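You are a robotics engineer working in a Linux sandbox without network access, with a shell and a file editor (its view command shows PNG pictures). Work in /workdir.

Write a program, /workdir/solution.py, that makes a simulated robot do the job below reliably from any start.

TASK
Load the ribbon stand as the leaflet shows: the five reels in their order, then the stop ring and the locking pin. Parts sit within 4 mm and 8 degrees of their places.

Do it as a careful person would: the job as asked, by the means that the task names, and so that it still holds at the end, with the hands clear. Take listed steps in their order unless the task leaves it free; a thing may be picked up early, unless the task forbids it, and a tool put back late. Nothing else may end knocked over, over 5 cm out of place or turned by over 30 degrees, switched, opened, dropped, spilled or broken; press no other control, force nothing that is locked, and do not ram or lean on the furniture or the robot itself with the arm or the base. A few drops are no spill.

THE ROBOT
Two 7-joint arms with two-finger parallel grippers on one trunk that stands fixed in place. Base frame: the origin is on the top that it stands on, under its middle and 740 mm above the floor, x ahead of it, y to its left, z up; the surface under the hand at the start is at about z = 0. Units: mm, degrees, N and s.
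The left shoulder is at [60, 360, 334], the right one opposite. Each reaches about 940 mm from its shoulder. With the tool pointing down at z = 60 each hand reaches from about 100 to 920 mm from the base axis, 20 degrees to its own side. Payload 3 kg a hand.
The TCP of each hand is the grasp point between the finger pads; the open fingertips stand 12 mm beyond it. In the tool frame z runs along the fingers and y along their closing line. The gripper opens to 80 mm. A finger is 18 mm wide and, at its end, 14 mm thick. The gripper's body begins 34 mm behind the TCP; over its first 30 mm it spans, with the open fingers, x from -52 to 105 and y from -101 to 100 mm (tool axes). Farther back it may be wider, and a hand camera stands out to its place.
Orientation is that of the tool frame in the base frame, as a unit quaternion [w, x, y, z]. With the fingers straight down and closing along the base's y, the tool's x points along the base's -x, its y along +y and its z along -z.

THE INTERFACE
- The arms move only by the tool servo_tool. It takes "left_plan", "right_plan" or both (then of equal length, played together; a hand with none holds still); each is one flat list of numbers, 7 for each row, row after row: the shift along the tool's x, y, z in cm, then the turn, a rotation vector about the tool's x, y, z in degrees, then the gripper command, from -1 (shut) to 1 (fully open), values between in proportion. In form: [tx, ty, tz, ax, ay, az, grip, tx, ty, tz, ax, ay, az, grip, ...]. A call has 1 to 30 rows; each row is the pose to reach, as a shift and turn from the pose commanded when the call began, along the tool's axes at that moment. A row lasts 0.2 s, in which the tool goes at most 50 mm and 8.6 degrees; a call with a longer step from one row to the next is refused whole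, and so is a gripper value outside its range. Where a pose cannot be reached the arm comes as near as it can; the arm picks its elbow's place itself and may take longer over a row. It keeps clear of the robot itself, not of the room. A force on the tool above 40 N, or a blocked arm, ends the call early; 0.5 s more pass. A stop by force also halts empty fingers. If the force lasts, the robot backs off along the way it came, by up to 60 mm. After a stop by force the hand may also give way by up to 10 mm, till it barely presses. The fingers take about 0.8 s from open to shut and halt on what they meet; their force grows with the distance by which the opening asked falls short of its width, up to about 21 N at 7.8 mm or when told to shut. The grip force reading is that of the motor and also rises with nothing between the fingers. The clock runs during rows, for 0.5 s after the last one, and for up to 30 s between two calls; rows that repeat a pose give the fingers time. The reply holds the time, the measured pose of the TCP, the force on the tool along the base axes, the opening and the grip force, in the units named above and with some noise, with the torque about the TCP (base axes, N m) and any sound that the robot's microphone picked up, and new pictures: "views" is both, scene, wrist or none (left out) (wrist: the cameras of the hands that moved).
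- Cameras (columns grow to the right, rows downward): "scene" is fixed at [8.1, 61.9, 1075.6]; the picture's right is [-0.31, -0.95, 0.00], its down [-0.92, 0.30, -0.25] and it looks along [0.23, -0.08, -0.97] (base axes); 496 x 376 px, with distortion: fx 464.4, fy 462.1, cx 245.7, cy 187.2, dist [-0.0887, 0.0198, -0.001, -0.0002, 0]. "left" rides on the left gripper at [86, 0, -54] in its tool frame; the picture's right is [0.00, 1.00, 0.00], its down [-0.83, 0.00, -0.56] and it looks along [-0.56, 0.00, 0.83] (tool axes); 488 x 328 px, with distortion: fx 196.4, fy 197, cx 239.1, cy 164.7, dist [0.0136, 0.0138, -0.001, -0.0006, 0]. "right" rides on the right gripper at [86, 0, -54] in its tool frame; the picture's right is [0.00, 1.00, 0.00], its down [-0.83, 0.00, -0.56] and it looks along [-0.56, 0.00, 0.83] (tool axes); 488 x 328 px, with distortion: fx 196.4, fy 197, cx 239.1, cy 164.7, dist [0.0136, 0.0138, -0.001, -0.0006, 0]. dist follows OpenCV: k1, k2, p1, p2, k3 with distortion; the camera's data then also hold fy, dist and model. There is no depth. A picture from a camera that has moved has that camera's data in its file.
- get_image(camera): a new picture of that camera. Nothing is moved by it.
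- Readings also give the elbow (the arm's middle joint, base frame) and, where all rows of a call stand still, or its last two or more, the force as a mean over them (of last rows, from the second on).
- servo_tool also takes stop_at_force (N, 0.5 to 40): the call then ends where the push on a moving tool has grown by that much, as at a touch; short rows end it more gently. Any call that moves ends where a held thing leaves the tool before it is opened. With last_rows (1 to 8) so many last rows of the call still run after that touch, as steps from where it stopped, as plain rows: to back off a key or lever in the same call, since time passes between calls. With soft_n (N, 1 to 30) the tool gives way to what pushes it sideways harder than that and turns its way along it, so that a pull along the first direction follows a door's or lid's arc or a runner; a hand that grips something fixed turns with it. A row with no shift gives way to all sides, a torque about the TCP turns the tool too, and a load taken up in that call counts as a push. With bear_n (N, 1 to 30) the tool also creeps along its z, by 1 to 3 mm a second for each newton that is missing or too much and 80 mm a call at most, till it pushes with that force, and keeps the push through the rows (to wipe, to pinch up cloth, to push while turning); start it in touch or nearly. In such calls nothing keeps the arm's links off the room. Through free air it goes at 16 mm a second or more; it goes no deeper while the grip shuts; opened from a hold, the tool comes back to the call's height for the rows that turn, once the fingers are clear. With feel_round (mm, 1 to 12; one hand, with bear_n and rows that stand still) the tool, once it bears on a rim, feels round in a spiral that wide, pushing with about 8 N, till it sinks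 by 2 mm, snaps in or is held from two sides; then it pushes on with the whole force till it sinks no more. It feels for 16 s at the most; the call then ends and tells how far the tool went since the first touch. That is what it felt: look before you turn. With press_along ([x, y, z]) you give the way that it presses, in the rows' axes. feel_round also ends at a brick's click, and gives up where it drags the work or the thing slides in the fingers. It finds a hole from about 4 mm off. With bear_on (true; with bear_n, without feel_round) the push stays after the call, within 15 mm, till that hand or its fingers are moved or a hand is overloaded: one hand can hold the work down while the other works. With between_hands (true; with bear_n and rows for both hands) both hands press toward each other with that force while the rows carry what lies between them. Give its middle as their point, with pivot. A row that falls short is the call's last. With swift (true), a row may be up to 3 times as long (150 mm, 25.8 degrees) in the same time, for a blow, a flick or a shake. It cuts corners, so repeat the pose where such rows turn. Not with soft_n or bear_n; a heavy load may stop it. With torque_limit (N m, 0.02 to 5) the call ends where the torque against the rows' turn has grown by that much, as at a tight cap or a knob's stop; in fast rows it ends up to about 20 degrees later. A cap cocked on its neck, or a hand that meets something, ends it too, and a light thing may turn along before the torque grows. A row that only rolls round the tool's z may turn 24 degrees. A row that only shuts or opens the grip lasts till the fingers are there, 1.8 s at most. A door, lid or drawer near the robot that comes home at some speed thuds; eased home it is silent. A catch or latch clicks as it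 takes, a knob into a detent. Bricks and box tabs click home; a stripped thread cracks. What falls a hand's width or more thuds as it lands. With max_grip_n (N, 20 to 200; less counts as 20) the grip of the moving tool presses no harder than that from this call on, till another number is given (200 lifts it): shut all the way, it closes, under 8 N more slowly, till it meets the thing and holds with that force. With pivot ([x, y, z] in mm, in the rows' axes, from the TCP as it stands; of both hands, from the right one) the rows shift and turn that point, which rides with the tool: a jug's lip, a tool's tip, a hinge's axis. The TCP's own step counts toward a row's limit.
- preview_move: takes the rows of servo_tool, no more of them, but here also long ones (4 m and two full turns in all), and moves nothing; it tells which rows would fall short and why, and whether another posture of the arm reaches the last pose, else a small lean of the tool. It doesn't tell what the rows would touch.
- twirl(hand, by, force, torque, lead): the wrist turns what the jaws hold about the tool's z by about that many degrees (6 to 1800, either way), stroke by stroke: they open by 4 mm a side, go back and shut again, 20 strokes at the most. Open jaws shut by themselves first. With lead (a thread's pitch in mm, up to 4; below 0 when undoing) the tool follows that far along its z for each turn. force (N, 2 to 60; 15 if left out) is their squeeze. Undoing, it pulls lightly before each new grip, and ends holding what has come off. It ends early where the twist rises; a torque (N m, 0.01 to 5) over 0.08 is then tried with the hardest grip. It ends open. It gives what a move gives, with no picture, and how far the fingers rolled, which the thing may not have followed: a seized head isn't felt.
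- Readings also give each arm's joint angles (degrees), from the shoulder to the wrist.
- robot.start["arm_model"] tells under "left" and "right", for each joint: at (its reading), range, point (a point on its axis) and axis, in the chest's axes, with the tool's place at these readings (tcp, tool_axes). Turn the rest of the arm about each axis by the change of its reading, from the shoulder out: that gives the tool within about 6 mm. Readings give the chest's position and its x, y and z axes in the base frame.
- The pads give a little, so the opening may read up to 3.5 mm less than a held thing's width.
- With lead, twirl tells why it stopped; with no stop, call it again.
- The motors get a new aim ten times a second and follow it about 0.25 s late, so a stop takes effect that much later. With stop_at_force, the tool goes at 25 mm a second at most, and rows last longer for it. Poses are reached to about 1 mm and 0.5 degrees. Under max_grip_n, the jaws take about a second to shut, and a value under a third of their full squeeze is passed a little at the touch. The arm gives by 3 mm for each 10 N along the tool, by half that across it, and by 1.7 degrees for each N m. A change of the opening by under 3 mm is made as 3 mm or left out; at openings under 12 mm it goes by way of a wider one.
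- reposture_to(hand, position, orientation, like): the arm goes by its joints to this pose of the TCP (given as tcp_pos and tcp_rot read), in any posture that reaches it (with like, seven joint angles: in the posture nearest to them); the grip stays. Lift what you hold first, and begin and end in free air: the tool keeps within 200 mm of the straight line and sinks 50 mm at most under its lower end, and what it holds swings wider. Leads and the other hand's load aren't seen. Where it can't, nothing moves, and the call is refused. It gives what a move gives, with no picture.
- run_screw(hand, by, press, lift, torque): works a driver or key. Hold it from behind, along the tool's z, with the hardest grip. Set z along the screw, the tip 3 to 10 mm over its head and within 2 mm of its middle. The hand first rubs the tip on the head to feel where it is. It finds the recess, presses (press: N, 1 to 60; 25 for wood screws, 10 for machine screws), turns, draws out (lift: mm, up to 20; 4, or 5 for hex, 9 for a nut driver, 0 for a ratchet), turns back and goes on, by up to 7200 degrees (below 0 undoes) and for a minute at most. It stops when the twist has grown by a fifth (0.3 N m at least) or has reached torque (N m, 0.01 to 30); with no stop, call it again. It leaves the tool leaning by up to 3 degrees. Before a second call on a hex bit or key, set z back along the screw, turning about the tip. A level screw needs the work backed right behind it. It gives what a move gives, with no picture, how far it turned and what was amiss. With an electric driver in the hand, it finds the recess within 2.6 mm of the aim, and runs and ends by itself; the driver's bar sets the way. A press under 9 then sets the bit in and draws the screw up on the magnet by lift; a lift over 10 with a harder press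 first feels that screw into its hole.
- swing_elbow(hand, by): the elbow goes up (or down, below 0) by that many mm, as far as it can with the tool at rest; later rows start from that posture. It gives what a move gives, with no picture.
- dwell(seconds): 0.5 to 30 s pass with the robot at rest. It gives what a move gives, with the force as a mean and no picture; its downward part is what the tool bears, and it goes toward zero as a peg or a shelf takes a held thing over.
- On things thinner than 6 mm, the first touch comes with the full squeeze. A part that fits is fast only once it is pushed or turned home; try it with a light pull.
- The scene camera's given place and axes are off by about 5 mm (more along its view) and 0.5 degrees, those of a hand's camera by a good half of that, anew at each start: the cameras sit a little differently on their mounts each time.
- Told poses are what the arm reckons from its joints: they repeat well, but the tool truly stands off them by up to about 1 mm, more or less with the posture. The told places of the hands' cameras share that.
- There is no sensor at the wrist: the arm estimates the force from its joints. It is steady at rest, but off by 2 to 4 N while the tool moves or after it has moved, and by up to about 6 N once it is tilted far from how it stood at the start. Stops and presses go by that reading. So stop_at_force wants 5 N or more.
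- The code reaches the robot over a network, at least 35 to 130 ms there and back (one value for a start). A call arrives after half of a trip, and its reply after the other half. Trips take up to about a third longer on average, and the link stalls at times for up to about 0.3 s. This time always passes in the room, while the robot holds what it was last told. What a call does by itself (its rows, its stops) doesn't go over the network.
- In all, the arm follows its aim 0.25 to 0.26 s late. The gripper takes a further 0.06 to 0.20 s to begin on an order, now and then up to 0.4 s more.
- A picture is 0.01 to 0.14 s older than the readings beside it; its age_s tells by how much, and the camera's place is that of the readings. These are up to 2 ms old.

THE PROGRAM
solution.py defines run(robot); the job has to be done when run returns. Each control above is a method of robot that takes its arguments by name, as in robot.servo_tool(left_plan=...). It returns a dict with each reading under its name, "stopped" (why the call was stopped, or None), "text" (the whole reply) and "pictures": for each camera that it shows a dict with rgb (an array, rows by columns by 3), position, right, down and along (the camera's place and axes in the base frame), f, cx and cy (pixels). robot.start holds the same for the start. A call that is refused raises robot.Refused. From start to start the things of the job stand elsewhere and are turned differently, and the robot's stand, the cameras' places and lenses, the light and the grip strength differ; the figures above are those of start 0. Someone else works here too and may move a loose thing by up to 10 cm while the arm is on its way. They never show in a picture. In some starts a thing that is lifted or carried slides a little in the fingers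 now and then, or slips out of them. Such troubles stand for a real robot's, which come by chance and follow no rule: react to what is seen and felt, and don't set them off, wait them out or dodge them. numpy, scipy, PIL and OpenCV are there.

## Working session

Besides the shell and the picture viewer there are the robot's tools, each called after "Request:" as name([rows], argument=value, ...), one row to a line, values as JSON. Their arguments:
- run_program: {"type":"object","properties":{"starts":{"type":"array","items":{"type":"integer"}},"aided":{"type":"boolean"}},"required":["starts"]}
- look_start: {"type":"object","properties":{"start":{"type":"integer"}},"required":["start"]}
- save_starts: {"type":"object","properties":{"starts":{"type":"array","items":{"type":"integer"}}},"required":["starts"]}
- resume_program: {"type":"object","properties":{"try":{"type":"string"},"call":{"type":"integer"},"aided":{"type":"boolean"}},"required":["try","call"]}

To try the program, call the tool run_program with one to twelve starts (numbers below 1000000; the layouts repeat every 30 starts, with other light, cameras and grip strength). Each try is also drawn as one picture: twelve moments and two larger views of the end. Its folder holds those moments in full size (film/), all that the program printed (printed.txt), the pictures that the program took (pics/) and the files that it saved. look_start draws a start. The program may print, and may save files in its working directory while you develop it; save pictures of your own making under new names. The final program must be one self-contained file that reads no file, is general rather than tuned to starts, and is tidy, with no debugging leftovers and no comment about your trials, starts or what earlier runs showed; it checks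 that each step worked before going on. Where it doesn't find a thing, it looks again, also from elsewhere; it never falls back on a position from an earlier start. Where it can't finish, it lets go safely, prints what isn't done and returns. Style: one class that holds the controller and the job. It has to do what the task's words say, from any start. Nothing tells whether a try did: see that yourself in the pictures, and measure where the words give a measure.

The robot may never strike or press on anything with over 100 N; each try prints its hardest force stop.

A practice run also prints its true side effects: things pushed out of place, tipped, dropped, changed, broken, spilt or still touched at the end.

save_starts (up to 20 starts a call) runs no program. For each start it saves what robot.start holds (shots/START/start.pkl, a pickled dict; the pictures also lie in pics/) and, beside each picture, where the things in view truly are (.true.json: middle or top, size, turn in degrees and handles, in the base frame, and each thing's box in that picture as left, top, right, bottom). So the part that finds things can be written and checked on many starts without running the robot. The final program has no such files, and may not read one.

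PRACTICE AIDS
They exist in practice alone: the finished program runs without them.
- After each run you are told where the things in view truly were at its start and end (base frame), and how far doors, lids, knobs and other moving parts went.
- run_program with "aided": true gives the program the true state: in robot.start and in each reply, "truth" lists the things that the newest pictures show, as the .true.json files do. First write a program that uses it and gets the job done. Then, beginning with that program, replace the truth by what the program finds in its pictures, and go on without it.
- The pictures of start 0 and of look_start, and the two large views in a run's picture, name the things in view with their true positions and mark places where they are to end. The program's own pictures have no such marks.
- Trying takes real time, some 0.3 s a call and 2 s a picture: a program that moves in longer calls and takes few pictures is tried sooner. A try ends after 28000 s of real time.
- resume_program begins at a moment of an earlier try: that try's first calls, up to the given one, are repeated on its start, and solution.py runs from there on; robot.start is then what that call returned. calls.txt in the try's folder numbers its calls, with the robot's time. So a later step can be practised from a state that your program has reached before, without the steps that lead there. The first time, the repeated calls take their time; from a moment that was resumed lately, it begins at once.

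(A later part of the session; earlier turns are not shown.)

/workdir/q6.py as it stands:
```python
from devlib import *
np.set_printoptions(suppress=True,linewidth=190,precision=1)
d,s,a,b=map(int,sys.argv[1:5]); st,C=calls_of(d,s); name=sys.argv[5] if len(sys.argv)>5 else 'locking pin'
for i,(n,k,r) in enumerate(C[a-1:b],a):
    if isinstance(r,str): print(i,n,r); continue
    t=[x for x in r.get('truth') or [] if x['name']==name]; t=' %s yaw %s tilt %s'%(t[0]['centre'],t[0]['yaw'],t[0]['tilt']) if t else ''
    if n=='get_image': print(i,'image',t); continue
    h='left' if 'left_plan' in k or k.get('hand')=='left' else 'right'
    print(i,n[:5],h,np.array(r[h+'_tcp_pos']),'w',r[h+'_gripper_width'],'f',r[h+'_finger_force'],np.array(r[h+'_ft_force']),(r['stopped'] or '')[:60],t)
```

Request:
run_program(starts=[82,62,85,73,77,80,83,86,88,89,90,91], aided=true)

```text
start 82: the program ran to its end; ended at 690 s after 347 calls; force stops 0; side effects: none; picture: runs/027_start82/film.png
truly, at the start (base frame, mm): ribbon stand middle [249.0, -21.0, 59.0], turned -10.0 degrees; red ribbon reel middle [392.0, -330.0, 39.0], turned 179.0 degrees; gold ribbon reel middle [277.0, 169.0, 39.0], turned -174.0 degrees; green ribbon reel middle [308.0, -240.0, 39.0], turned 179.0 degrees; pink ribbon reel middle [357.0, 268.0, 39.0], turned -174.0 degrees; blue ribbon reel middle [222.0, -329.0, 39.0], turned 179.0 degrees; stop ring middle [192.0, 160.0, 30.0], turned -174.0 degrees; locking pin middle [284.0, 30.0, 16.0], turned -30.0 degrees; stand leaflet middle [565.0, -30.0, 133.0], turned -90.0 degrees; parts board middle [277.0, 219.0, 8.0], turned -84.0 degrees
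truly, at the end (base frame, mm): ribbon stand middle [249.0, -21.0, 59.0], turned -10.0 degrees; red ribbon reel middle [188.0, -11.0, 95.0], turned 80.0 degrees; gold ribbon reel middle [210.0, -15.0, 95.0], turned -100.0 degrees; green ribbon reel middle [233.0, -18.0, 95.0], turned 80.0 degrees; pink ribbon reel middle [256.0, -22.0, 95.0], turned -100.0 degrees; blue ribbon reel middle [278.0, -26.0, 95.0], turned 80.0 degrees; stop ring middle [297.0, -29.0, 95.0], turned -100.0 degrees; locking pin middle [312.0, -32.0, 114.0], turned 125.0 degrees
Setback: the locking pin has moved.
Setback: the robot refused a move: it found no way there; nothing moved.
Setback: the robot refused a move: it found no way there; nothing moved.
Setback: the robot refused a move: it found no way there; nothing moved.
Setback: the robot refused a move: it found no way there; nothing moved.
The stand is loaded.
real 896 cpu 167 calls 347 pics 63

start 62: the program ran to its end; ended at 441 s after 264 calls; force stops 0; side effects: none; picture: runs/027_start62/film.png
truly, at the start (base frame, mm): ribbon stand middle [332.0, -67.0, 59.0], turned 28.0 degrees; red ribbon reel middle [435.0, -343.0, 39.0], turned -177.0 degrees; gold ribbon reel middle [302.0, 112.0, 39.0], turned 174.0 degrees; green ribbon reel middle [345.0, -258.0, 39.0], turned -177.0 degrees; pink ribbon reel middle [402.0, 191.0, 39.0], turned 174.0 degrees; blue ribbon reel middle [265.0, -352.0, 39.0], turned -177.0 degrees; stop ring middle [218.0, 121.0, 30.0], turned 174.0 degrees; locking pin middle [258.0, 207.0, 28.0], turned -96.0 degrees; stand leaflet middle [609.0, -78.0, 133.0], turned -89.0 degrees; parts board middle [348.0, -303.0, 8.0], turned -87.0 degrees; parts board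 middle [313.0, 161.0, 8.0], turned -96.0 degrees
truly, at the end (base frame, mm): ribbon stand middle [332.0, -65.0, 59.0], turned 29.0 degrees; red ribbon reel middle [278.0, -95.0, 95.0], turned 119.0 degrees; gold ribbon reel middle [298.0, -84.0, 95.0], turned -61.0 degrees; green ribbon reel middle [318.0, -73.0, 95.0], turned 119.0 degrees; pink ribbon reel middle [338.0, -62.0, 95.0], turned -61.0 degrees; blue ribbon reel middle [358.0, -51.0, 95.0], turned 119.0 degrees; stop ring middle [375.0, -42.0, 95.0], turned -61.0 degrees; locking pin middle [387.0, -33.0, 114.0], turned -61.0 degrees
The stand is loaded.
real 484 cpu 49 calls 264 pics 53

start 85: the program ran to its end; ended at 444 s after 264 calls; force stops 0; side effects: none; picture: runs/027_start85/film.png
truly, at the start (base frame, mm): ribbon stand middle [298.0, -79.0, 59.0], turned -110.0 degrees; red ribbon reel middle [442.0, -363.0, 39.0], turned -180.0 degrees; gold ribbon reel middle [329.0, 126.0, 39.0], turned 171.0 degrees; green ribbon reel middle [356.0, -273.0, 39.0], turned -180.0 degrees; pink ribbon reel middle [432.0, 202.0, 39.0], turned 171.0 degrees; blue ribbon reel middle [272.0, -364.0, 39.0], turned -180.0 degrees; stop ring middle [245.0, 139.0, 30.0], turned 171.0 degrees; locking pin middle [567.0, 309.0, 10.0], turned 133.0 degrees; stand leaflet middle [615.0, -80.0, 133.0], turned -90.0 degrees; parts board middle [356.0, -318.0, 8.0], turned -90.0 degrees; parts board middle [342.0, 175.0, 8.0], turned -99.0 degrees
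truly, at the end (base frame, mm): ribbon stand middle [298.0, -79.0, 59.0], turned -110.0 degrees; red ribbon reel middle [320.0, -20.0, 95.0], turned 160.0 degrees; gold ribbon reel middle [312.0, -42.0, 95.0], turned -20.0 degrees; green ribbon reel middle [304.0, -64.0, 95.0], turned -20.0 degrees; pink ribbon reel middle [296.0, -85.0, 95.0], turned -20.0 degrees; blue ribbon reel middle [288.0, -107.0, 95.0], turned -20.0 degrees; stop ring middle [281.0, -125.0, 95.0], turned 160.0 degrees; locking pin middle [276.0, -138.0, 114.0], turned -22.0 degrees
Setback: the red reel has slid in the fingers.
The stand is loaded.
real 532 cpu 58 calls 264 pics 54

start 73: the program ran to its end; ended at 559 s after 303 calls; force stops 0; side effects: none; picture: runs/027_start73/film.png
truly, at the start (base frame, mm): ribbon stand middle [316.0, -68.0, 59.0], turned -18.0 degrees; red ribbon reel middle [389.0, -375.0, 39.0], turned 179.0 degrees; gold ribbon reel middle [315.0, 175.0, 39.0], turned -90.0 degrees; green ribbon reel middle [306.0, -283.0, 39.0], turned 179.0 degrees; pink ribbon reel middle [225.0, 266.0, 39.0], turned -90.0 degrees; blue ribbon reel middle [219.0, -371.0, 39.0], turned 179.0 degrees; stop ring middle [314.0, 91.0, 30.0], turned -90.0 degrees; locking pin middle [423.0, 202.0, 10.0], turned 80.0 degrees; stand leaflet middle [565.0, -80.0, 133.0], turned -90.0 degrees; parts board middle [265.0, 181.0, 8.0], turned 0.0 degrees
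truly, at the end (base frame, mm): ribbon stand middle [316.0, -69.0, 59.0], turned -19.0 degrees; red ribbon reel middle [257.0, -49.0, 95.0], turned 71.0 degrees; gold ribbon reel middle [279.0, -57.0, 95.0], turned 71.0 degrees; green ribbon reel middle [301.0, -64.0, 95.0], turned 71.0 degrees; pink ribbon reel middle [323.0, -71.0, 95.0], turned 71.0 degrees; blue ribbon reel middle [345.0, -79.0, 95.0], turned -108.0 degrees; stop ring middle [363.0, -85.0, 95.0], turned 71.0 degrees; locking pin middle [377.0, -90.0, 114.0], turned -138.0 degrees
Setback: the hand fell short of its goal.
The stand is loaded.
real 777 cpu 126 calls 303 pics 58

start 77: the program ran to its end; ended at 606 s after 308 calls; force stops 0; side effects: none; picture: runs/027_start77/film.png
truly, at the start (base frame, mm): ribbon stand middle [351.0, 8.0, 59.0], turned 25.0 degrees; red ribbon reel middle [441.0, -260.0, 39.0], turned -176.0 degrees; gold ribbon reel middle [314.0, 206.0, 39.0], turned 179.0 degrees; green ribbon reel middle [351.0, -175.0, 39.0], turned -176.0 degrees; pink ribbon reel middle [405.0, 294.0, 39.0], turned 179.0 degrees; blue ribbon reel middle [272.0, -271.0, 39.0], turned -176.0 degrees; stop ring middle [229.0, 207.0, 30.0], turned 179.0 degrees; locking pin middle [480.0, 147.0, 8.0], turned -65.0 degrees; stand leaflet middle [615.0, 20.0, 133.0], turned -90.0 degrees; parts board middle [320.0, 256.0, 8.0], turned -91.0 degrees; parts board middle [354.0, -220.0, 8.0], turned -86.0 degrees
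truly, at the end (base frame, mm): ribbon stand middle [351.0, 9.0, 59.0], turned 26.0 degrees; red ribbon reel middle [295.0, -17.0, 95.0], turned 115.0 degrees; gold ribbon reel middle [316.0, -7.0, 95.0], turned -64.0 degrees; green ribbon reel middle [336.0, 3.0, 95.0], turned 115.0 degrees; pink ribbon reel middle [357.0, 12.0, 95.0], turned -64.0 degrees; blue ribbon reel middle [378.0, 22.0, 95.0], turned 115.0 degrees; stop ring middle [395.0, 30.0, 95.0], turned 115.0 degrees; locking pin middle [408.0, 37.0, 114.0], turned 173.0 degrees
Setback: there is no room for the fingers round the locking pin.
The stand is loaded.
real 776 cpu 137 calls 308 pics 60

start 80: the program ran to its end; ended at 528 s after 289 calls; force stops 0; side effects: none; picture: runs/027_start80/film.png
truly, at the start (base frame, mm): ribbon stand middle [264.0, -88.0, 59.0], turned 22.0 degrees; red ribbon reel middle [425.0, -349.0, 39.0], turned -173.0 degrees; gold ribbon reel middle [329.0, 118.0, 39.0], turned 171.0 degrees; green ribbon reel middle [330.0, -270.0, 39.0], turned -173.0 degrees; pink ribbon reel middle [432.0, 192.0, 39.0], turned 171.0 degrees; blue ribbon reel middle [256.0, -370.0, 39.0], turned -173.0 degrees; stop ring middle [245.0, 131.0, 30.0], turned 171.0 degrees; locking pin middle [494.0, 87.0, 10.0], turned -114.0 degrees; stand leaflet middle [615.0, -80.0, 133.0], turned -90.0 degrees; parts board middle [342.0, 166.0, 8.0], turned -99.0 degrees
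truly, at the end (base frame, mm): ribbon stand middle [264.0, -86.0, 59.0], turned 24.0 degrees; red ribbon reel middle [207.0, -111.0, 95.0], turned 114.0 degrees; gold ribbon reel middle [228.0, -101.0, 95.0], turned -66.0 degrees; green ribbon reel middle [249.0, -92.0, 95.0], turned 116.0 degrees; pink ribbon reel middle [270.0, -83.0, 95.0], turned 115.0 degrees; blue ribbon reel middle [291.0, -73.0, 95.0], turned 114.0 degrees; stop ring middle [309.0, -66.0, 95.0], turned -66.0 degrees; locking pin middle [322.0, -60.0, 114.0], turned -180.0 degrees
The stand is loaded.
real 623 cpu 76 calls 289 pics 56

start 83: the program ran to its end; ended at 581 s after 315 calls; force stops 0; side effects: none; picture: runs/027_start83/film.png
truly, at the start (base frame, mm): ribbon stand middle [320.0, -82.0, 59.0], turned 16.0 degrees; red ribbon reel middle [425.0, -390.0, 39.0], turned 177.0 degrees; gold ribbon reel middle [319.0, 120.0, 39.0], turned 177.0 degrees; green ribbon reel middle [345.0, -296.0, 39.0], turned 177.0 degrees; pink ribbon reel middle [413.0, 206.0, 39.0], turned 177.0 degrees; blue ribbon reel middle [256.0, -381.0, 39.0], turned 177.0 degrees; stop ring middle [234.0, 124.0, 30.0], turned 177.0 degrees; locking pin middle [268.0, 212.0, 28.0], turned -93.0 degrees; stand leaflet middle [608.0, -97.0, 133.0], turned -91.0 degrees; parts board middle [326.0, 170.0, 8.0], turned -93.0 degrees; parts board middle [343.0, -341.0, 8.0], turned -93.0 degrees
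truly, at the end (base frame, mm): ribbon stand middle [320.0, -82.0, 59.0], turned 16.0 degrees; red ribbon reel middle [261.0, -99.0, 95.0], turned 106.0 degrees; gold ribbon reel middle [283.0, -93.0, 95.0], turned 106.0 degrees; green ribbon reel middle [305.0, -86.0, 95.0], turned 106.0 degrees; pink ribbon reel middle [327.0, -80.0, 95.0], turned -74.0 degrees; blue ribbon reel middle [349.0, -73.0, 95.0], turned 106.0 degrees; stop ring middle [367.0, -68.0, 95.0], turned 106.0 degrees; locking pin middle [381.0, -65.0, 114.0], turned -148.0 degrees
Setback: the red reel slipped out of the fingers.
Setback: the gold reel slipped out of the fingers.
The stand is loaded.
real 662 cpu 93 calls 315 pics 67

start 86: the program ran to its end; ended at 466 s after 274 calls; force stops 0; side effects: none; picture: runs/027_start86/film.png
truly, at the start (base frame, mm): ribbon stand middle [285.0, -69.0, 59.0], turned 7.0 degrees; red ribbon reel middle [438.0, -363.0, 39.0], turned 178.0 degrees; gold ribbon reel middle [318.0, 115.0, 39.0], turned 180.0 degrees; green ribbon reel middle [356.0, -270.0, 39.0], turned 178.0 degrees; pink ribbon reel middle [408.0, 204.0, 39.0], turned 180.0 degrees; blue ribbon reel middle [268.0, -357.0, 39.0], turned 178.0 degrees; stop ring middle [233.0, 115.0, 30.0], turned 180.0 degrees; locking pin middle [291.0, 410.0, 10.0], turned 175.0 degrees; stand leaflet middle [615.0, -80.0, 133.0], turned -90.0 degrees; parts board middle [323.0, 165.0, 8.0], turned -90.0 degrees; parts board middle [354.0, -315.0, 8.0], turned -92.0 degrees
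truly, at the end (base frame, mm): ribbon stand middle [286.0, -68.0, 59.0], turned 8.0 degrees; red ribbon reel middle [224.0, -77.0, 95.0], turned -82.0 degrees; gold ribbon reel middle [247.0, -74.0, 95.0], turned -82.0 degrees; green ribbon reel middle [270.0, -70.0, 95.0], turned 98.0 degrees; pink ribbon reel middle [293.0, -67.0, 95.0], turned 98.0 degrees; blue ribbon reel middle [315.0, -64.0, 95.0], turned 98.0 degrees; stop ring middle [334.0, -61.0, 95.0], turned -82.0 degrees; locking pin middle [349.0, -62.0, 114.0], turned 97.0 degrees
The stand is loaded.
real 530 cpu 54 calls 274 pics 54

start 88: the program ran to its end; ended at 521 s after 279 calls; force stops 0; side effects: none; picture: runs/027_start88/film.png
truly, at the start (base frame, mm): ribbon stand middle [328.0, -154.0, 59.0], turned -178.0 degrees; red ribbon reel middle [383.0, -411.0, 39.0], turned 177.0 degrees; gold ribbon reel middle [250.0, 44.0, 39.0], turned 170.0 degrees; green ribbon reel middle [303.0, -317.0, 39.0], turned 177.0 degrees; pink ribbon reel middle [354.0, 118.0, 39.0], turned 170.0 degrees; blue ribbon reel middle [213.0, -402.0, 39.0], turned 177.0 degrees; stop ring middle [166.0, 59.0, 30.0], turned 170.0 degrees; locking pin middle [211.0, 142.0, 28.0], turned -100.0 degrees; stand leaflet middle [565.0, -141.0, 133.0], turned -89.0 degrees; parts board middle [263.0, 93.0, 8.0], turned -100.0 degrees; parts board middle [301.0, -362.0, 8.0], turned -93.0 degrees
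truly, at the end (base frame, mm): ribbon stand middle [328.0, -154.0, 59.0], turned -178.0 degrees; red ribbon reel middle [390.0, -151.0, 95.0], turned -88.0 degrees; gold ribbon reel middle [367.0, -152.0, 95.0], turned -88.0 degrees; green ribbon reel middle [344.0, -153.0, 95.0], turned -88.0 degrees; pink ribbon reel middle [321.0, -154.0, 95.0], turned -88.0 degrees; blue ribbon reel middle [298.0, -155.0, 95.0], turned 92.0 degrees; stop ring middle [279.0, -156.0, 96.0], turned -88.0 degrees; locking pin middle [265.0, -156.0, 114.0], turned 13.0 degrees
The stand is loaded.
real 721 cpu 105 calls 279 pics 56

start 89: the program ran to its end; ended at 400 s after 113 calls; force stops 0; side effects: none; picture: runs/027_start89/film.png
truly, at the start (base frame, mm): ribbon stand middle [244.0, -60.0, 59.0], turned 160.0 degrees; red ribbon reel middle [428.0, -357.0, 39.0], turned 174.0 degrees; gold ribbon reel middle [322.0, 99.0, 39.0], turned -179.0 degrees; green ribbon reel middle [352.0, -259.0, 39.0], turned 174.0 degrees; pink ribbon reel middle [411.0, 190.0, 39.0], turned -179.0 degrees; blue ribbon reel middle [259.0, -341.0, 39.0], turned 174.0 degrees; stop ring middle [237.0, 97.0, 30.0], turned -179.0 degrees; locking pin middle [266.0, 188.0, 28.0], turned -89.0 degrees; stand leaflet middle [615.0, -80.0, 133.0], turned -90.0 degrees; parts board middle [348.0, -304.0, 8.0], turned -96.0 degrees; parts board middle [326.0, 149.0, 8.0], turned -89.0 degrees
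truly, at the end (base frame, mm): ribbon stand middle [240.0, -58.0, 59.0], turned 160.0 degrees; red ribbon reel middle [161.0, -30.0, 27.0], turned -5.0 degrees; gold ribbon reel middle [322.0, 99.0, 39.0], turned -179.0 degrees; green ribbon reel middle [352.0, -259.0, 39.0], turned 176.0 degrees; pink ribbon reel middle [411.0, 190.0, 39.0], turned -179.0 degrees; blue ribbon reel middle [259.0, -341.0, 39.0], turned 178.0 degrees; stop ring middle [237.0, 97.0, 30.0], turned -179.0 degrees; locking pin middle [266.0, 188.0, 28.0], turned -89.0 degrees
Setback: the red reel is not seen well in the fingers.
Setback: the red reel is not seen well in the fingers.
Setback: the red reel is not seen well in the fingers.
Setback: the red reel is not seen well in the fingers.
Setback: the hand met something on its way.
Setback: the hand met something on its way.
Setback: the hand met something on its way.
Setback: the red reel slipped out of the fingers.
Setback: the red reel slipped out of the fingers.
Setback: the hand met something on its way.
Setback: no grip can bring the red reel to the stand.
Setback: no grip can bring the red reel to the stand.
Setback: no grip can bring the red reel to the stand.
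Not in place: red reel, gold reel, green reel, pink reel, blue reel, stop ring, locking pin.
real 1135 cpu 580 calls 113 pics 32

start 90: the program ran to its end; ended at 669 s after 326 calls; force stops 0; side effects: none; picture: runs/027_start90/film.png
truly, at the start (base frame, mm): ribbon stand middle [373.0, -66.0, 59.0], turned 35.0 degrees; red ribbon reel middle [445.0, -362.0, 39.0], turned -180.0 degrees; gold ribbon reel middle [335.0, 110.0, 39.0], turned 180.0 degrees; green ribbon reel middle [359.0, -273.0, 39.0], turned -180.0 degrees; pink ribbon reel middle [425.0, 200.0, 39.0], turned 180.0 degrees; blue ribbon reel middle [275.0, -364.0, 39.0], turned -180.0 degrees; stop ring middle [250.0, 110.0, 30.0], turned 180.0 degrees; locking pin middle [447.0, 275.0, 10.0], turned -90.0 degrees; stand leaflet middle [615.0, -80.0, 133.0], turned -90.0 degrees; parts board middle [340.0, 160.0, 8.0], turned -90.0 degrees; parts board middle [359.0, -318.0, 8.0], turned -90.0 degrees
truly, at the end (base frame, mm): ribbon stand middle [373.0, -66.0, 59.0], turned 35.0 degrees; red ribbon reel middle [322.0, -101.0, 95.0], turned -55.0 degrees; gold ribbon reel middle [341.0, -88.0, 95.0], turned -55.0 degrees; green ribbon reel middle [360.0, -75.0, 95.0], turned 125.0 degrees; pink ribbon reel middle [379.0, -62.0, 95.0], turned 125.0 degrees; blue ribbon reel middle [398.0, -48.0, 95.0], turned 125.0 degrees; stop ring middle [413.0, -37.0, 95.0], turned -55.0 degrees; locking pin middle [427.0, -30.0, 114.0], turned -169.0 degrees
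Setback: the locking pin has moved.
Setback: the locking pin has moved.
The stand is loaded.
real 930 cpu 265 calls 326 pics 64

start 91: the program ran to its end; ended at 428 s after 252 calls; force stops 0; side effects: none; picture: runs/027_start91/film.png
truly, at the start (base frame, mm): ribbon stand middle [280.0, -90.0, 59.0], turned -41.0 degrees; red ribbon reel middle [438.0, -375.0, 39.0], turned -176.0 degrees; gold ribbon reel middle [315.0, 107.0, 39.0], turned -170.0 degrees; green ribbon reel middle [347.0, -292.0, 39.0], turned -176.0 degrees; pink ribbon reel middle [388.0, 211.0, 39.0], turned -170.0 degrees; blue ribbon reel middle [268.0, -387.0, 39.0], turned -176.0 degrees; locking pin middle [474.0, 230.0, 10.0], turned 4.0 degrees; stand leaflet middle [615.0, -80.0, 133.0], turned -90.0 degrees; parts board middle [311.0, 157.0, 8.0], turned -80.0 degrees; parts board middle [350.0, -336.0, 8.0], turned -86.0 degrees
truly, at the end (base frame, mm): ribbon stand middle [280.0, -90.0, 59.0], turned -41.0 degrees; red ribbon reel middle [233.0, -49.0, 95.0], turned -131.0 degrees; gold ribbon reel middle [250.0, -64.0, 95.0], turned 48.0 degrees; green ribbon reel middle [268.0, -80.0, 95.0], turned 48.0 degrees; pink ribbon reel middle [285.0, -95.0, 95.0], turned 48.0 degrees; blue ribbon reel middle [302.0, -110.0, 95.0], turned 49.0 degrees; stop ring middle [316.0, -122.0, 95.0], turned 48.0 degrees; locking pin middle [328.0, -132.0, 114.0], turned -8.0 degrees
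The stand is loaded.
real 514 cpu 55 calls 252 pics 53
```

```bash
cd /workdir; export OMP_NUM_THREADS=1 OPENBLAS_NUM_THREADS=1; cut -c1-230 runs/027_start89/log.txt | grep -v "loose\* [gbpsl]" | head -90; python3 q6.py 27 89 14 75 "red ribbon reel" | cut -c1-200
```

```text
[4] t7 survey
   [13] furn* leaflet n4 share 0.92 ratio 0.67 area 31031 [0.92, 0.92, 20683.0, 20690.0]
   [13] furn* board n4 share 0.98 ratio 0.88 area 40112 [0.98, 0.98, 35287.0, 35286.0]
   [13] furn* board n4 share 0.98 ratio 0.84 area 32331 [0.98, 0.98, 27274.0, 27274.0]
   [13] furn* stand n4 share 0.92 ratio 0.79 area 21154 [0.92, 0.92, 16630.0, 16631.0] ERR[-1.7  0.8  0.3] yaw 0.3
   [13] loose* red reel n4 share 0.70 ratio 0.47 area 1485 [0.67, 0.7, 0.57, 0.39, 0.68, 0.67, 0.35, 0.36, 693.0, 692.0, 631.0, 248.0, 661.0, 669.0, 385.0, 362.0] ERR[-0.6  0.6 -3.7] tilt 90.1/90
[13] t17 pick red reel left cost 2.6 key [0 0] open 72 tool z [ 2.1 -0.2 -9.8]
   [17] loose red reel n1 share 0.89 ratio 0.64 area 2278 [0.89, 0.88, 0.89, 0.86, 1460.0, 1461.0, 1488.0, 1457.0] d[0.3 0.9 3.9 0.  0.2 0.4] ERR[0.3 0.2 0.3] tilt 89.9/90
   [19] loose red reel n2 share 0.89 ratio 0.58 area 8174 [0.89, 0.89, 0.89, 0.89, 4739.0, 4739.0, 4724.0, 4743.0] d[ 0.  -0.  -0.2 -0.   0.2  0.1] ERR[0.2 0.2 0.1] tilt 89.8/90
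   [21] loose red reel n3 share 0.91 ratio 0.52 area 23807 [0.91, 0.91, 0.91, 0.91, 12493.0, 12497.0, 12491.0, 12491.0] d[ 0.  -0.2  0.  -0.   0.   0. ] ERR[0.1 0.1 0.1] tilt 89.8/90
[26] t58 hang red reel left cost 1.0
   [29] held red reel n1 share 0.23 ratio -0.04 area 16030 [0.23, 0.16, -587.0, -575.0] REJECTED
Setback: the red reel is not seen well in the fingers.
[30] t64 hang red reel left cost 1.1
   [32] held red reel n1 share 0.25 ratio -0.05 area 15920 [0.25, 0.15, -796.0, -190.0] REJECTED
Setback: the red reel is not seen well in the fingers.
[33] t67 hang red reel left cost 1.5
   [35] held red reel n1 share 0.20 ratio -0.06 area 15902 [0.2, 0.24, -993.0, -618.0] REJECTED
Setback: the red reel is not seen well in the fingers.
[36] t70 hang red reel left cost 2.4
   [38] held red reel n1 share 0.23 ratio -0.05 area 15926 [0.23, 0.23, -862.0, -779.0] REJECTED
Setback: the red reel is not seen well in the fingers.
[39] t73 set_down
   [41] glide STOP left [ -0.    0.4 -12.9] force [-0.1  0.8  1.1]
Setback: the hand met something on its way.
[42] t114 set_down
   [44] glide STOP left [  1.    0.3 -13.2] force [-0.6  0.   2.8]
Setback: the hand met something on its way.
[45] t153 set_down
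   [47] glide STOP left [ -0.7   0.5 -13.1] force [-0.7 -0.9  3.7]
Setback: the hand met something on its way.
  [48] stopped: stopped in row 4 (left hand): the held thing left the tool; the commanded pose is now the measured one
Setback: the red reel slipped out of the fingers.
[49] t192 survey
   [59] furn leaflet n4 share 0.76 ratio 0.63 area 47046 [0.76, 0.7, 29587.0, 29709.0] d[-0.9  0.7  1.7 -0.  -0.1  0.1]
   [59] furn board n4 share 0.77 ratio 0.96 area 30441 [0.77, 0.77, 29084.0, 29083.0] d[-0.5 -0.2 -2.5  0.1 -0.1 -0.2]
   [59] furn board n4 share 0.93 ratio 0.96 area 28204 [0.93, 0.93, 27017.0, 27016.0] d[ 0.1  0.6 -1.7  0.   0.2  0.2]
   [59] furn stand n4 share 0.85 ratio 0.75 area 19528 [0.85, 0.85, 14592.0, 14592.0] d[-0.5  0.6  1.7 -0.1  0.2  0.1] ERR[-1.8  0.1  1.7] yaw 0.3
   [59] loose* red reel n4 share 0.79 ratio 0.66 area 577 [0.6, 0.6, 0.58, 0.62, 0.73, 0.73, 0.79, 0.65, 359.0, 339.0, 297.0, 307.0, 403.0, 380.0, 383.0, 338.0] ERR[1.6 1.9 1.7] tilt 78.2/90
[59] t208 pick red reel left cost 5.0 key [  0 180] open 72 tool z [ 2.   0.  -9.8]
   [64] loose red reel n1 share 0.85 ratio 0.64 area 2562 [0.85, 0.86, 0.5, 0.84, 1642.0, 1633.0, 929.0, 1650.0] d[  2.9   1.4   0.5  -0.1 -12.    0.6] ERR[-1.4  0.5  1.6] tilt 90.2/90
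   [66] loose red reel n2 share 0.85 ratio 0.57 area 8383 [0.85, 0.84, 0.84, 0.85, 4805.0, 4805.0, 4805.0, 4841.0] d[-0.4  0.3 -0.3 -0.   0.1 -0.1] ERR[-1.   0.2  1.4] tilt 90.1/90
   [68] loose red reel n3 share 0.87 ratio 0.52 area 23897 [0.87, 0.87, 0.87, 0.87, 12463.0, 12463.0, 12519.0, 12423.0] d[-0.4 -0.1 -0.7 -0.  -0.2 -0. ] ERR[-0.7  0.3  0.7] tilt 90.3/90
[73] t255 hang red reel left cost 3.6
   [75] held red reel n1 share 0.96 ratio 0.48 area 16306 [0.96, 0.96, 7848.0, 7850.0] d[-1.  -0.1  0.1  0.  -0.1 -0. ] ERR[-0.4 -0.1  0.3] tilt 89.9/90
   [75] furn stand n1 share 0.95 ratio 0.98 area 5239 [0.95, 0.94, 5145.0, 5159.0] d[-2.2 -1.7  0.3 -0.   0.1  0.2] ERR[1.1 1.  0.3] yaw 0.5
   [77] held red reel n1 share 0.97 ratio 0.48 area 16313 [0.97, 0.97, 7835.0, 7838.0] d[-0.  -0.  -0.   0.   0.1  0. ] ERR[ 0.4  0.2 -0.2] tilt 90.4/91
   [77] furn stand n2 share 0.82 ratio 0.92 area 9743 [0.82, 0.83, 8996.0, 8984.0] d[-0.2 -0.   0.1  0.   0.1  0.2] ERR[1.3 1.  0.1] yaw 0.7
  [79] stopped: stopped in row 7 (left hand): the held thing left the tool; the commanded pose is now the measured one
Setback: the red reel slipped out of the fingers.
  [80] stopped: stopped in row 2 (left hand): the held thing left the tool; the commanded pose is now the measured one
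Setback: the hand met something on its way.
[82] t269 survey
   [94] furn leaflet n4 share 0.86 ratio 0.68 area 30439 [0.86, 0.86, 20615.0, 20614.0] d[ 2.5 -4.9  1.1  0.1 -0.   0.1]
   [94] furn board n4 share 0.51 ratio 0.97 area 25431 [0.51, 0.51, 24542.0, 24585.0] d[ 1.   1.2  0.7  0.  -0.   0.2]
   [94] furn board n4 share 0.80 ratio 0.97 area 23302 [0.8, 0.8, 22634.0, 22637.0] d[ 0.6 -0.9  0.2  0.3  0.3 -0.2]
   [94] furn stand n4 share 0.90 ratio 0.73 area 9740 [0.9, 0.9, 7138.0, 7138.0] d[ 6.1 -0.2 -2.5 -0.2 -0.1 -0.7] ERR[-0.3  0.8 -2.5] yaw 0.0
   [94] loose* red reel n4 share 0.91 ratio 0.38 area 696 [0.51, 0.47, 0.88, 0.91, 0.68, 0.58, 0.87, 0.85, 78.0, 80.0, 253.0, 268.0, 151.0, 120.0, 248.0, 234.0] ERR[-0.5  0.6 -2.9] tilt 0.1/180
Setback: no grip can bring the red reel to the stand.
[94] t285 survey
   [103] furn leaflet n4 share 0.91 ratio 0.68 area 34381 [0.91, 0.93, 23306.0, 23315.0] d[-1.6  4.5  1.3 -0.1 -0.1 -0.2]
   [103] furn board n4 share 0.99 ratio 0.96 area 35475 [0.99, 0.99, 33880.0, 33882.0] d[-0.5 -1.2 -2.1  0.   0.1 -0. ]
   [103] furn board n4 share 0.99 ratio 0.97 area 29397 [0.99, 0.99, 28385.0, 28385.0] d[-0.6  0.5 -1.5 -0.   0.1  0. ]
   [103] furn stand n4 share 0.90 ratio 0.81 area 18962 [0.9, 0.9, 15295.0, 15292.0] d[ 1.8  0.7  0.2 -0.1 -0.1 -0. ] ERR[-2.2  0.9  0.2] yaw 0.0
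   [103] loose* red reel n4 share 0.81 ratio 0.43 area 2916 [0.81, 0.43, 0.8, 0.8, 0.82, 0.48, 0.82, 0.81, 1245.0, 491.0, 1254.0, 1225.0, 1228.0, 622.0, 1203.0, 1200.0] ERR[-1.   1.3 -0.9] tilt 179.9/180
Setback: no grip can bring the red reel to the stand.
[103] t325 survey
   [112] furn leaflet n4 share 0.76 ratio 0.64 area 47374 [0.76, 0.67, 30262.0, 29531.0] d[-0.4  0.7  1.6 -0.  -0.1  0. ]
   [112] furn board n4 share 0.83 ratio 0.96 area 30108 [0.83, 0.83, 28755.0, 28750.0] d[ 0.1  0.3 -2.6  0.  -0.2 -0.3]
   [112] furn board n4 share 0.98 ratio 0.97 area 27701 [0.98, 0.98, 26745.0, 26745.0] d[ 0.2  0.1 -2.1  0.   0.1  0.1]
   [112] furn stand n4 share 0.85 ratio 0.72 area 17981 [0.85, 0.85, 12937.0, 12935.0] d[-0.6  0.7  1.2 -0.1  0.1  0.1] ERR[-2.1  0.1  1.2] yaw 0.1
   [112] loose* red reel n4 share 0.58 ratio 0.30 area 2362 [0.41, 0.45, 0.58, 0.58, 0.5, 0.48, 0.59, 0.58, 332.0, 248.0, 712.0, 737.0, 471.0, 515.0, 793.0, 799.0] ERR[-1.   0.1 -5.1] tilt 0.0/180
Setback: no grip can bring the red reel to the stand.
[112] t368 clear_away
Not in place: red reel, gold reel, green reel, pink reel, blue reel, stop ring, locking pin.
real 1135 cpu 580 calls 113 pics 32
14 repos left [471.5 -97.6 319.2] w 80.1 f 0.1 [-1.9  1.8  2.1]   [428.0, -357.0, 39.0] yaw 174.0 tilt 90
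15 repos left [ 416.  -355.3  175.1] w 80.1 f 0.0 [ 0.6 -0.2  1.6]   [428.0, -357.0, 39.0] yaw 174.0 tilt 90
16 servo left [ 416.  -355.2  174.8] w 72.1 f 0.0 [0.4 0.3 1.5]   [428.0, -357.0, 39.0] yaw 174.0 tilt 90
17 image  [428.0, -357.0, 39.0] yaw 174.0 tilt 90
18 servo left [ 417.  -356.3   92.9] w 72.1 f 0.1 [-1.1  0.7  1.4]   [428.0, -357.0, 39.0] yaw 174.0 tilt 90
19 image  [428.0, -357.0, 39.0] yaw 174.0 tilt 90
20 servo left [ 428.4 -356.4   40.3] w 72.1 f 0.1 [-0.4 -0.3  2.7]   [428.0, -357.0, 39.0] yaw 174.0 tilt 90
21 image  [428.0, -357.0, 39.0] yaw 174.0 tilt 90
22 servo left [ 427.9 -356.6   38.9] w 72.1 f 0.1 [0.1 0.2 1.5]   [428.0, -357.0, 39.0] yaw 174.0 tilt 90
23 servo left [ 427.9 -356.7   38.8] w 55.6 f 20.9 [0.  0.1 1.4]   [428.0, -357.0, 39.0] yaw 173.0 tilt 90
24 servo left [ 427.6 -357.1   56.6] w 54.2 f 8.1 [ 0.5 -0.4  0.7]   [431.0, -357.0, 40.0] yaw 174.0 tilt 90
25 servo left [ 417.2 -355.1  111.3] w 53.5 f 21.1 [-0.9 -0.1  0.9]   [421.0, -355.0, 95.0] yaw 176.0 tilt 90
26 servo left [ 416.6 -355.1  175.7] w 53.5 f 21.2 [ 0.   1.  -0.3]   [420.0, -355.0, 159.0] yaw 176.0 tilt 90
27 repos left [ 272.2 -244.1  206.9] w 52.8 f 19.6 [1.  0.2 0.3]   [274.0, -244.0, 189.0] yaw 120.0 tilt 92
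28 repos left [141.6 -22.9 175. ] w 52.8 f 19.9 [-0.2 -1.1  0.9]   [142.0, -23.0, 157.0] yaw 71.0 tilt 90
29 image  [142.0, -23.0, 157.0] yaw 71.0 tilt 90
30 dwell right [ 249.9 -359.9  696.8] w 80.1 f 0.1 [-0.5 -0.9  0.7]   [142.0, -23.0, 157.0] yaw 71.0 tilt 90
31 repos left [141.9 -23.2 175. ] w 52.8 f 19.6 [-0.1 -1.1  0.9]   [142.0, -23.0, 157.0] yaw 71.0 tilt 90
32 image  [142.0, -23.0, 157.0] yaw 71.0 tilt 90
33 dwell right [ 249.9 -359.9  696.8] w 80.1 f 0.0 [-0.5 -1.   0.7]   [142.0, -23.0, 157.0] yaw 71.0 tilt 90
34 repos left [141.9 -23.2 175. ] w 52.8 f 19.5 [-0.2 -1.   0.9]   [142.0, -23.0, 157.0] yaw 71.0 tilt 90
35 image  [142.0, -23.0, 157.0] yaw 71.0 tilt 90
36 dwell right [ 249.9 -359.9  696.8] w 80.1 f 0.0 [-0.3 -1.2  0.7]   [142.0, -23.0, 157.0] yaw 71.0 tilt 90
37 repos left [142.  -23.  175.4] w 52.8 f 19.1 [-0.1  0.4  1.6]   [144.0, -19.0, 158.0] yaw 71.0 tilt 90
38 image  [144.0, -19.0, 158.0] yaw 71.0 tilt 90
39 dwell right [ 249.9 -360.   696.8] w 80.1 f 0.1 [-0.4 -1.1  0.7]   [144.0, -19.0, 158.0] yaw 71.0 tilt 90
40 repos left [439.3 -39.9 174.6] w 52.8 f 20.0 [-1.2  0.7  1.7]   [440.0, -40.0, 156.0] yaw 91.0 tilt 90
41 servo left [440.3 -40.4  46.5] w 52.8 f 20.1 [-0.1  0.8  1.1] stopped in row 28 (left hand): the force on the tool changed  [441.0, -40.0, 28.0] yaw 90.0 tilt 90
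42 servo left [441.9 -40.7 175.4] w 52.8 f 20.0 [-1.2  0.3  1.4]   [442.0, -41.0, 157.0] yaw 90.0 tilt 90
43 repos left [440.7 -40.1 174.9] w 52.8 f 19.3 [-1.   0.9  1.4]   [441.0, -40.0, 157.0] yaw 90.0 tilt 90
44 servo left [439.3 -40.3  46.8] w 52.8 f 19.6 [-0.6  0.   2.8] stopped in row 28 (left hand): the force on the tool changed  [440.0, -40.0, 28.0] yaw 91.0 tilt 90
45 servo left [439.1 -39.5 175. ] w 52.8 f 19.9 [-1.   0.5  2.3]   [440.0, -40.0, 156.0] yaw 91.0 tilt 90
46 repos left [439.9 -40.2 174.7] w 52.8 f 19.5 [-1.5  0.6  1.4]   [441.0, -40.0, 156.0] yaw 91.0 tilt 90
47 servo left [441.  -40.5  46.7] w 52.8 f 19.5 [-0.7 -0.9  3.7] stopped in row 28 (left hand): the force on the tool changed  [442.0, -41.0, 28.0] yaw 90.0 tilt 90
48 servo left [441.3 -39.6 129.4] w 0.0 f 14.4 [-1.2  0.1  2.2] stopped in row 4 (left hand): the held thing left the tool;   [442.0, -40.0, 28.0] yaw 90.0 tilt 90
49 servo left [441.  -39.4 175.4] w 0.0 f 14.2 [0.4 1.2 1.3]   [442.0, -40.0, 28.0] yaw 90.0 tilt 90
50 repos left [400.  400.5 380.3] w 0.0 f 14.4 [0.  1.2 1.8]   [442.0, -40.0, 28.0] yaw 90.0 tilt 90
51 servo left [399.9 400.  380. ] w 80.1 f 0.0 [-0.9  1.4  1.7]   [442.0, -40.0, 28.0] yaw 90.0 tilt 90
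52 image  [442.0, -40.0, 28.0] yaw 90.0 tilt 90
53 repos left [399.6  39.2 379.5] w 80.1 f 0.0 [0.4 1.5 1.5]   [442.0, -40.0, 28.0] yaw 90.0 tilt 90
54 image  [442.0, -40.0, 28.0] yaw 90.0 tilt 90
55 repos left [249.5 360.  696.8] w 80.1 f 0.0 [ 0.  -0.1  1.7]   [442.0, -40.0, 28.0] yaw 90.0 tilt 90
56 repos right [ 430.1 -500.   379.6] w 80.1 f 0.0 [ 1.6 -0.3  2.3]   [442.0, -40.0, 28.0] yaw 90.0 tilt 90
57 image  [442.0, -40.0, 28.0] yaw 90.0 tilt 90
58 repos right [400.  -59.8 380.1] w 80.1 f 0.0 [ 2.  -1.1 -0.7]   [442.0, -40.0, 28.0] yaw 90.0 tilt 90
59 image  [442.0, -40.0, 28.0] yaw 90.0 tilt 90
60 repos right [ 250.1 -360.8  696.1] w 80.1 f 0.1 [ 1.  -0.7  0.2]   [442.0, -40.0, 28.0] yaw 90.0 tilt 90
61 repos left [506.6 183.8 474. ] w 80.1 f 0.0 [0.4 0.8 1.7]   [442.0, -40.0, 28.0] yaw 90.0 tilt 90
62 repos left [432.2 -37.9 175.4] w 80.1 f 0.0 [-0.9  0.8  0.9]   [442.0, -40.0, 28.0] yaw 90.0 tilt 90
63 servo left [432.3 -37.7 175.3] w 72.1 f 0.0 [-0.8  1.   0.8]   [442.0, -40.0, 28.0] yaw 90.0 tilt 90
64 image  [442.0, -40.0, 28.0] yaw 90.0 tilt 90
65 servo left [441.2 -39.7  84.4] w 72.1 f 0.1 [-0.9  0.5  2. ]   [442.0, -40.0, 28.0] yaw 90.0 tilt 90
66 image  [442.0, -40.0, 28.0] yaw 90.0 tilt 90
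67 servo left [440.6 -39.3  29.7] w 72.1 f 0.0 [-1.3  1.5  1.6]   [442.0, -40.0, 28.0] yaw 90.0 tilt 90
68 image  [442.0, -40.0, 28.0] yaw 90.0 tilt 90
69 servo left [441.4 -39.6  28.6] w 72.1 f 0.1 [-0.9  1.9  1.7]   [442.0, -40.0, 28.0] yaw 90.0 tilt 90
70 servo left [441.3 -39.4  28.6] w 55.6 f 20.9 [0.  1.4 1.1]   [441.0, -39.0, 28.0] yaw 90.0 tilt 90
71 servo left [440.8 -39.6  47. ] w 55.6 f 20.6 [-0.6  1.1 -0.7]   [440.0, -39.0, 47.0] yaw 90.0 tilt 90
72 servo left [442.4 -41.1 100.9] w 55.6 f 20.2 [0.7 1.  0.9]   [442.0, -41.0, 101.0] yaw 90.0 tilt 90
73 servo left [442.3 -40.  175. ] w 55.6 f 20.9 [-0.8  0.7  0.6]   [442.0, -40.0, 175.0] yaw 90.0 tilt 90
74 repos left [141.2 -23.5 175.5] w 55.6 f 20.7 [1.1 0.9 0. ]   [141.0, -23.0, 175.0] yaw 69.0 tilt 90
75 image  [141.0, -23.0, 175.0] yaw 69.0 tilt 90
```

View /workdir/runs/027_start89/film.png

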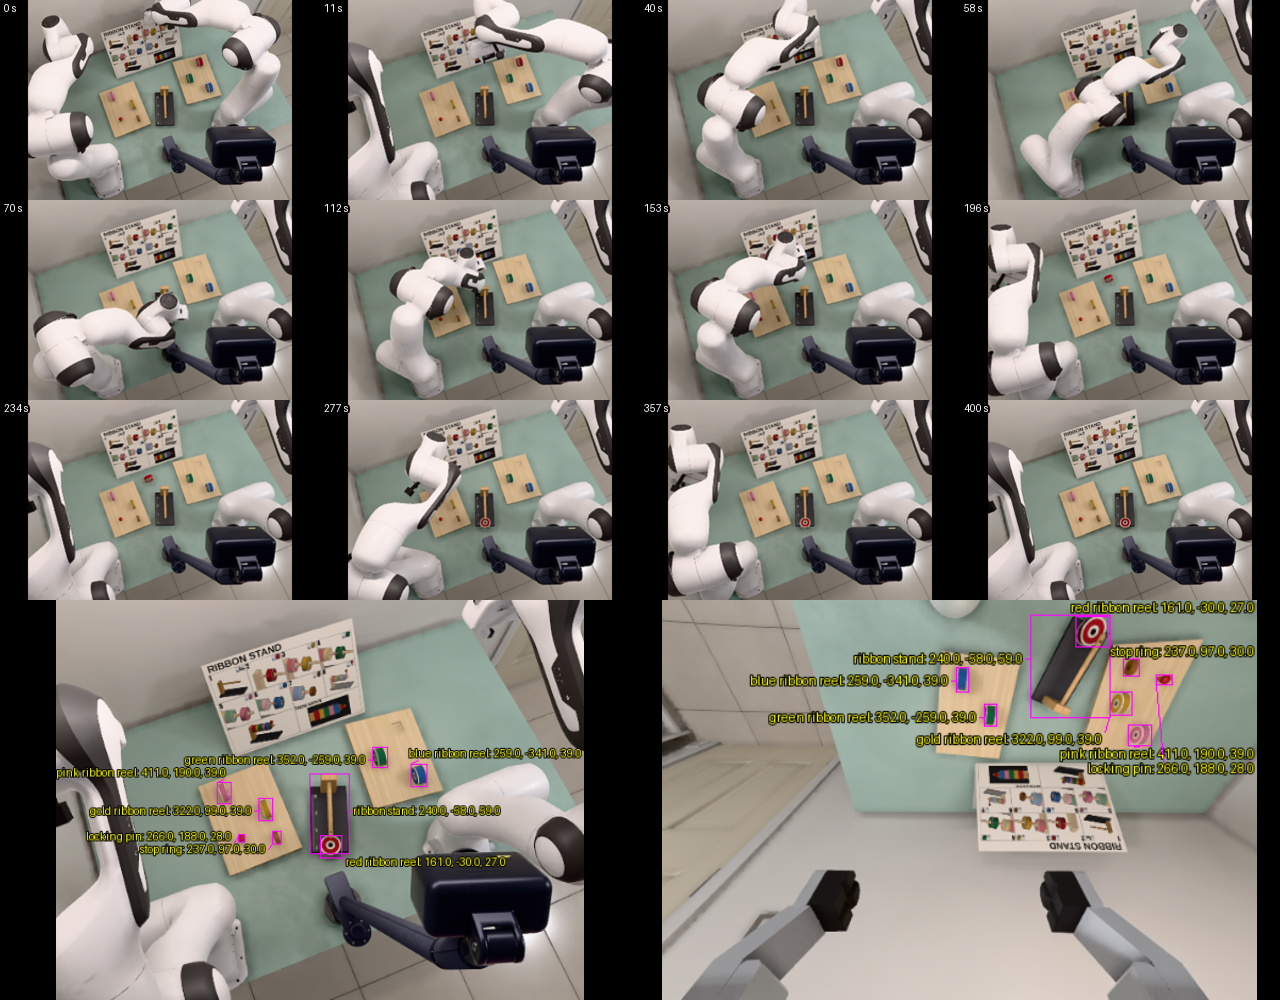

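```bash
cd /workdir; export OMP_NUM_THREADS=1 OPENBLAS_NUM_THREADS=1; python3 q6.py 27 89 75 84 "red ribbon reel" | cut -c1-220; python3 q6.py 27 89 77 84 "ribbon stand" | cut -c1-220; cat r7.py; python3 r7.py | cut -c1-200; cat mc1.py
```

```text
75 image  [141.0, -23.0, 175.0] yaw 69.0 tilt 90
76 servo left [145.9 -23.7  94.9] w 55.6 f 20.5 [0.6 0.8 1.7]   [145.0, -24.0, 95.0] yaw 69.0 tilt 91
77 image  [145.0, -24.0, 95.0] yaw 69.0 tilt 91
78 servo left [155.2 -27.4  94.9] w 55.6 f 20.6 [-1.1  0.8  0.4]   [155.0, -27.0, 95.0] yaw 70.0 tilt 90
79 servo left [170.7 -33.3  94.7] w 15.0 f 0.1 [-0.6  0.4  1.9] stopped in row 7 (left hand): the held thing left the tool;   [165.0, -32.0, 27.0] yaw -5.0 tilt 180
80 servo left [145.5 -23.5  95.6] w 0.0 f 15.7 [-0.5  0.5  2.4] stopped in row 2 (left hand): the held thing left the tool;   [161.0, -30.0, 27.0] yaw -5.0 tilt 180
81 servo left [145.6 -23.4  95.4] w 0.0 f 15.4 [-0.7  0.6  2.7]   [161.0, -30.0, 27.0] yaw -5.0 tilt 180
82 servo left [144.8 -24.1 174.3] w 0.0 f 15.9 [-0.3  1.   0.9]   [161.0, -30.0, 27.0] yaw -5.0 tilt 180
83 repos left [332.6 141.2 270.2] w 0.0 f 15.6 [-1.7  0.1  0.6]   [161.0, -30.0, 27.0] yaw -5.0 tilt 180
84 repos left [330.3 329.6 380.5] w 0.0 f 15.5 [0.9 1.1 1.1]   [161.0, -30.0, 27.0] yaw -5.0 tilt 180
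77 image  [244.0, -60.0, 59.0] yaw 160.0 tilt 0
78 servo left [155.2 -27.4  94.9] w 55.6 f 20.6 [-1.1  0.8  0.4]   [244.0, -60.0, 59.0] yaw 160.0 tilt 0
79 servo left [170.7 -33.3  94.7] w 15.0 f 0.1 [-0.6  0.4  1.9] stopped in row 7 (left hand): the held thing left the tool;   [244.0, -60.0, 59.0] yaw 160.0 tilt 0
80 servo left [145.5 -23.5  95.6] w 0.0 f 15.7 [-0.5  0.5  2.4] stopped in row 2 (left hand): the held thing left the tool;   [240.0, -58.0, 59.0] yaw 160.0 tilt 0
81 servo left [145.6 -23.4  95.4] w 0.0 f 15.4 [-0.7  0.6  2.7]   [240.0, -58.0, 59.0] yaw 160.0 tilt 0
82 servo left [144.8 -24.1 174.3] w 0.0 f 15.9 [-0.3  1.   0.9]   [240.0, -58.0, 59.0] yaw 160.0 tilt 0
83 repos left [332.6 141.2 270.2] w 0.0 f 15.6 [-1.7  0.1  0.6]   [240.0, -58.0, 59.0] yaw 160.0 tilt 0
84 repos left [330.3 329.6 380.5] w 0.0 f 15.5 [0.9 1.1 1.1]   [240.0, -58.0, 59.0] yaw 160.0 tilt 0
from devlib import *
np.set_printoptions(suppress=True,linewidth=190,precision=0)
n=0
for path in sorted(glob.glob('/workdir/runs/*')):
    if int(path.split('/')[-1][:3])<12 or not os.path.exists(path+'/calls.pkl'): continue
    st,C=pickle.load(open(path+'/calls.pkl','rb')); T={}; H=[]; n+=1
    for nme,k,r in C:
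        if not isinstance(r,str):
            for t in r.get('truth') or []: T[t['name']]=t
        H.append(dict(T))
    for i,(nme,k,r) in enumerate(C):
        if not isinstance(r,str) and 'left the tool' in (r.get('stopped') or ''):
            h='left' if 'left_plan' in k or k.get('hand')=='left' else 'right'
            prev=[q for _,_,q in C[:i] if not isinstance(q,str) and h+'_tcp_pos' in q][-2]; 
            nm=min((x for x in H[i-2] if 'reel' in x or 'ring' in x or 'pin' in x),key=lambda x:norm(np.subtract(H[i-2][x]['centre'],prev[h+'_tcp_pos'])))
            e=H[min(i+9,len(H)-1)][nm]; S=inv(true_pose(H[i]['ribbon stand']))
            print(path[-11:],i+1,nme[:5],nm[:6],'tool',np.array(r[h+'_tcp_pos']),'landed',e['centre'],'tilt',e['tilt'],'in stand',carry(S,np.array([e['centre']]))[0,:2])
print(n)
020_start37 90 servo green  tool [ 308. -346.  145.] landed [306.0, -346.0, 42.0] tilt 104 in stand [217. -31.]
020_start59 264 servo lockin tool [265. 187. 175.] landed [221.0, 96.0, 22.0] tilt 85 in stand [  75. -139.]
021_start33 128 servo lockin tool [ 229. -160.  126.] landed [285.0, 278.0, 10.0] tilt 90 in stand [-132. -373.]
023_start33 282 servo lockin tool [500. 317. 176.] landed [487.0, 492.0, 10.0] tilt 90 in stand [-414. -475.]
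023_start37 169 servo blue r tool [499. 300.  91.] landed [511.0, 308.0, 28.0] tilt 90 in stand [-459.   81.]
023_start44 25 servo red ri tool [ 436. -368.  113.] landed [438.0, -410.0, 29.0] tilt 180 in stand [-37. 370.]
023_start44 72 servo red ri tool [ 208. -161.  107.] landed [196.0, -93.0, 13.0] tilt 0 in stand [177.  33.]
025_start61 31 servo red ri tool [ 358. -160.   95.] landed [392.0, -190.0, 13.0] tilt 0 in stand [150.  -2.]
025_start62 25 servo red ri tool [ 434. -342.  114.] landed [439.0, -376.0, 29.0] tilt 180 in stand [ -51. -323.]
025_start62 98 repos gold r tool [389.  32. 175.] landed [342.0, 17.0, 19.0] tilt 161 in stand [48. 69.]
026_start62 70 repos stop r tool [424. -17. 175.] landed [218.0, 121.0, 30.0] tilt 90 in stand [-12. 220.]
026_start85 62 repos gold r tool [327. -26. 186.] landed [327.0, 52.0, 19.0] tilt 21 in stand [-133.  -18.]
027_start83 26 servo red ri tool [ 437. -391.  111.] landed [360.0, -395.0, 44.0] tilt 90 in stand [ -48. -312.]
027_start83 88 servo gold r tool [319. 120. 112.] landed [325.0, 154.0, 26.0] tilt 0 in stand [ 70. 225.]
027_start89 48 servo red ri tool [441. -40. 129.] landed [442.0, -40.0, 28.0] tilt 90 in stand [-179.  -87.]
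027_start89 79 servo red ri tool [171. -33.  95.] landed [161.0, -30.0, 27.0] tilt 180 in stand [88.  0.]
027_start89 80 servo red ri tool [146. -24.  96.] landed [161.0, -30.0, 27.0] tilt 180 in stand [84.  1.]
98
from devlib import *
np.set_printoptions(suppress=True,linewidth=190,precision=0)
def scene(seed):
    rng=np.random.default_rng(seed); s=rng.integers(30,60); k=rng.integers(7); L=world(s,k); p=L.parts[k]
    a,b=p.pose[:2,3],(L.stand.pose@shift(ROD_TIP+20))[:2,3]
    while True:
        xy=a+(b-a)*min(1,rng.uniform(0,1.5))+rng.normal(0,40,2); flat=rng.random()<.5 and p is not L.pin
        P=shift(*xy)@turn('z',rng.uniform(0,360))@turn('y',90*flat); pts=carry(P,p.centres); low=pts[pts[:,2]<pts[:,2].min()+.5]
        f=L.floor(low); 
        if np.ptp(f)>0: continue
        P=shift(z=f[0]-pts[:,2].min())@P
        if distance(L.room(p),carry(P,p.centres)).min()>-.1: break
    p.pose=P; return s,L,p,flat
if __name__=='__main__':
  for seed in eval(sys.argv[1]):
    s,L,p,flat=scene(seed); t=time.process_time(); plan=L.plan_fetch(p); out='%d s%d %s %s %s in stand %s direct %.1f'%(seed,s,p.name,'flat' if flat else 'rim',p.pose[:3,3],(inv(L.stand.pose)@p.pose)[:2,3],plan.cost)
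    if plan.cost>10:
        r=L.plan_pick(p,L.rough_grips(p),lambda *a:0); out+=' rough %.1f'%r.cost
        if r.cost>8: d=L.plan_drag(p) if p is L.pin else Record(cost=np.inf); out+=' drag %.1f'%d.cost+' NONE'*int(min(r.cost,d.cost,plan.cost)==np.inf)
    print(out,'t%.0f'%(time.process_time()-t),flush=True)
```

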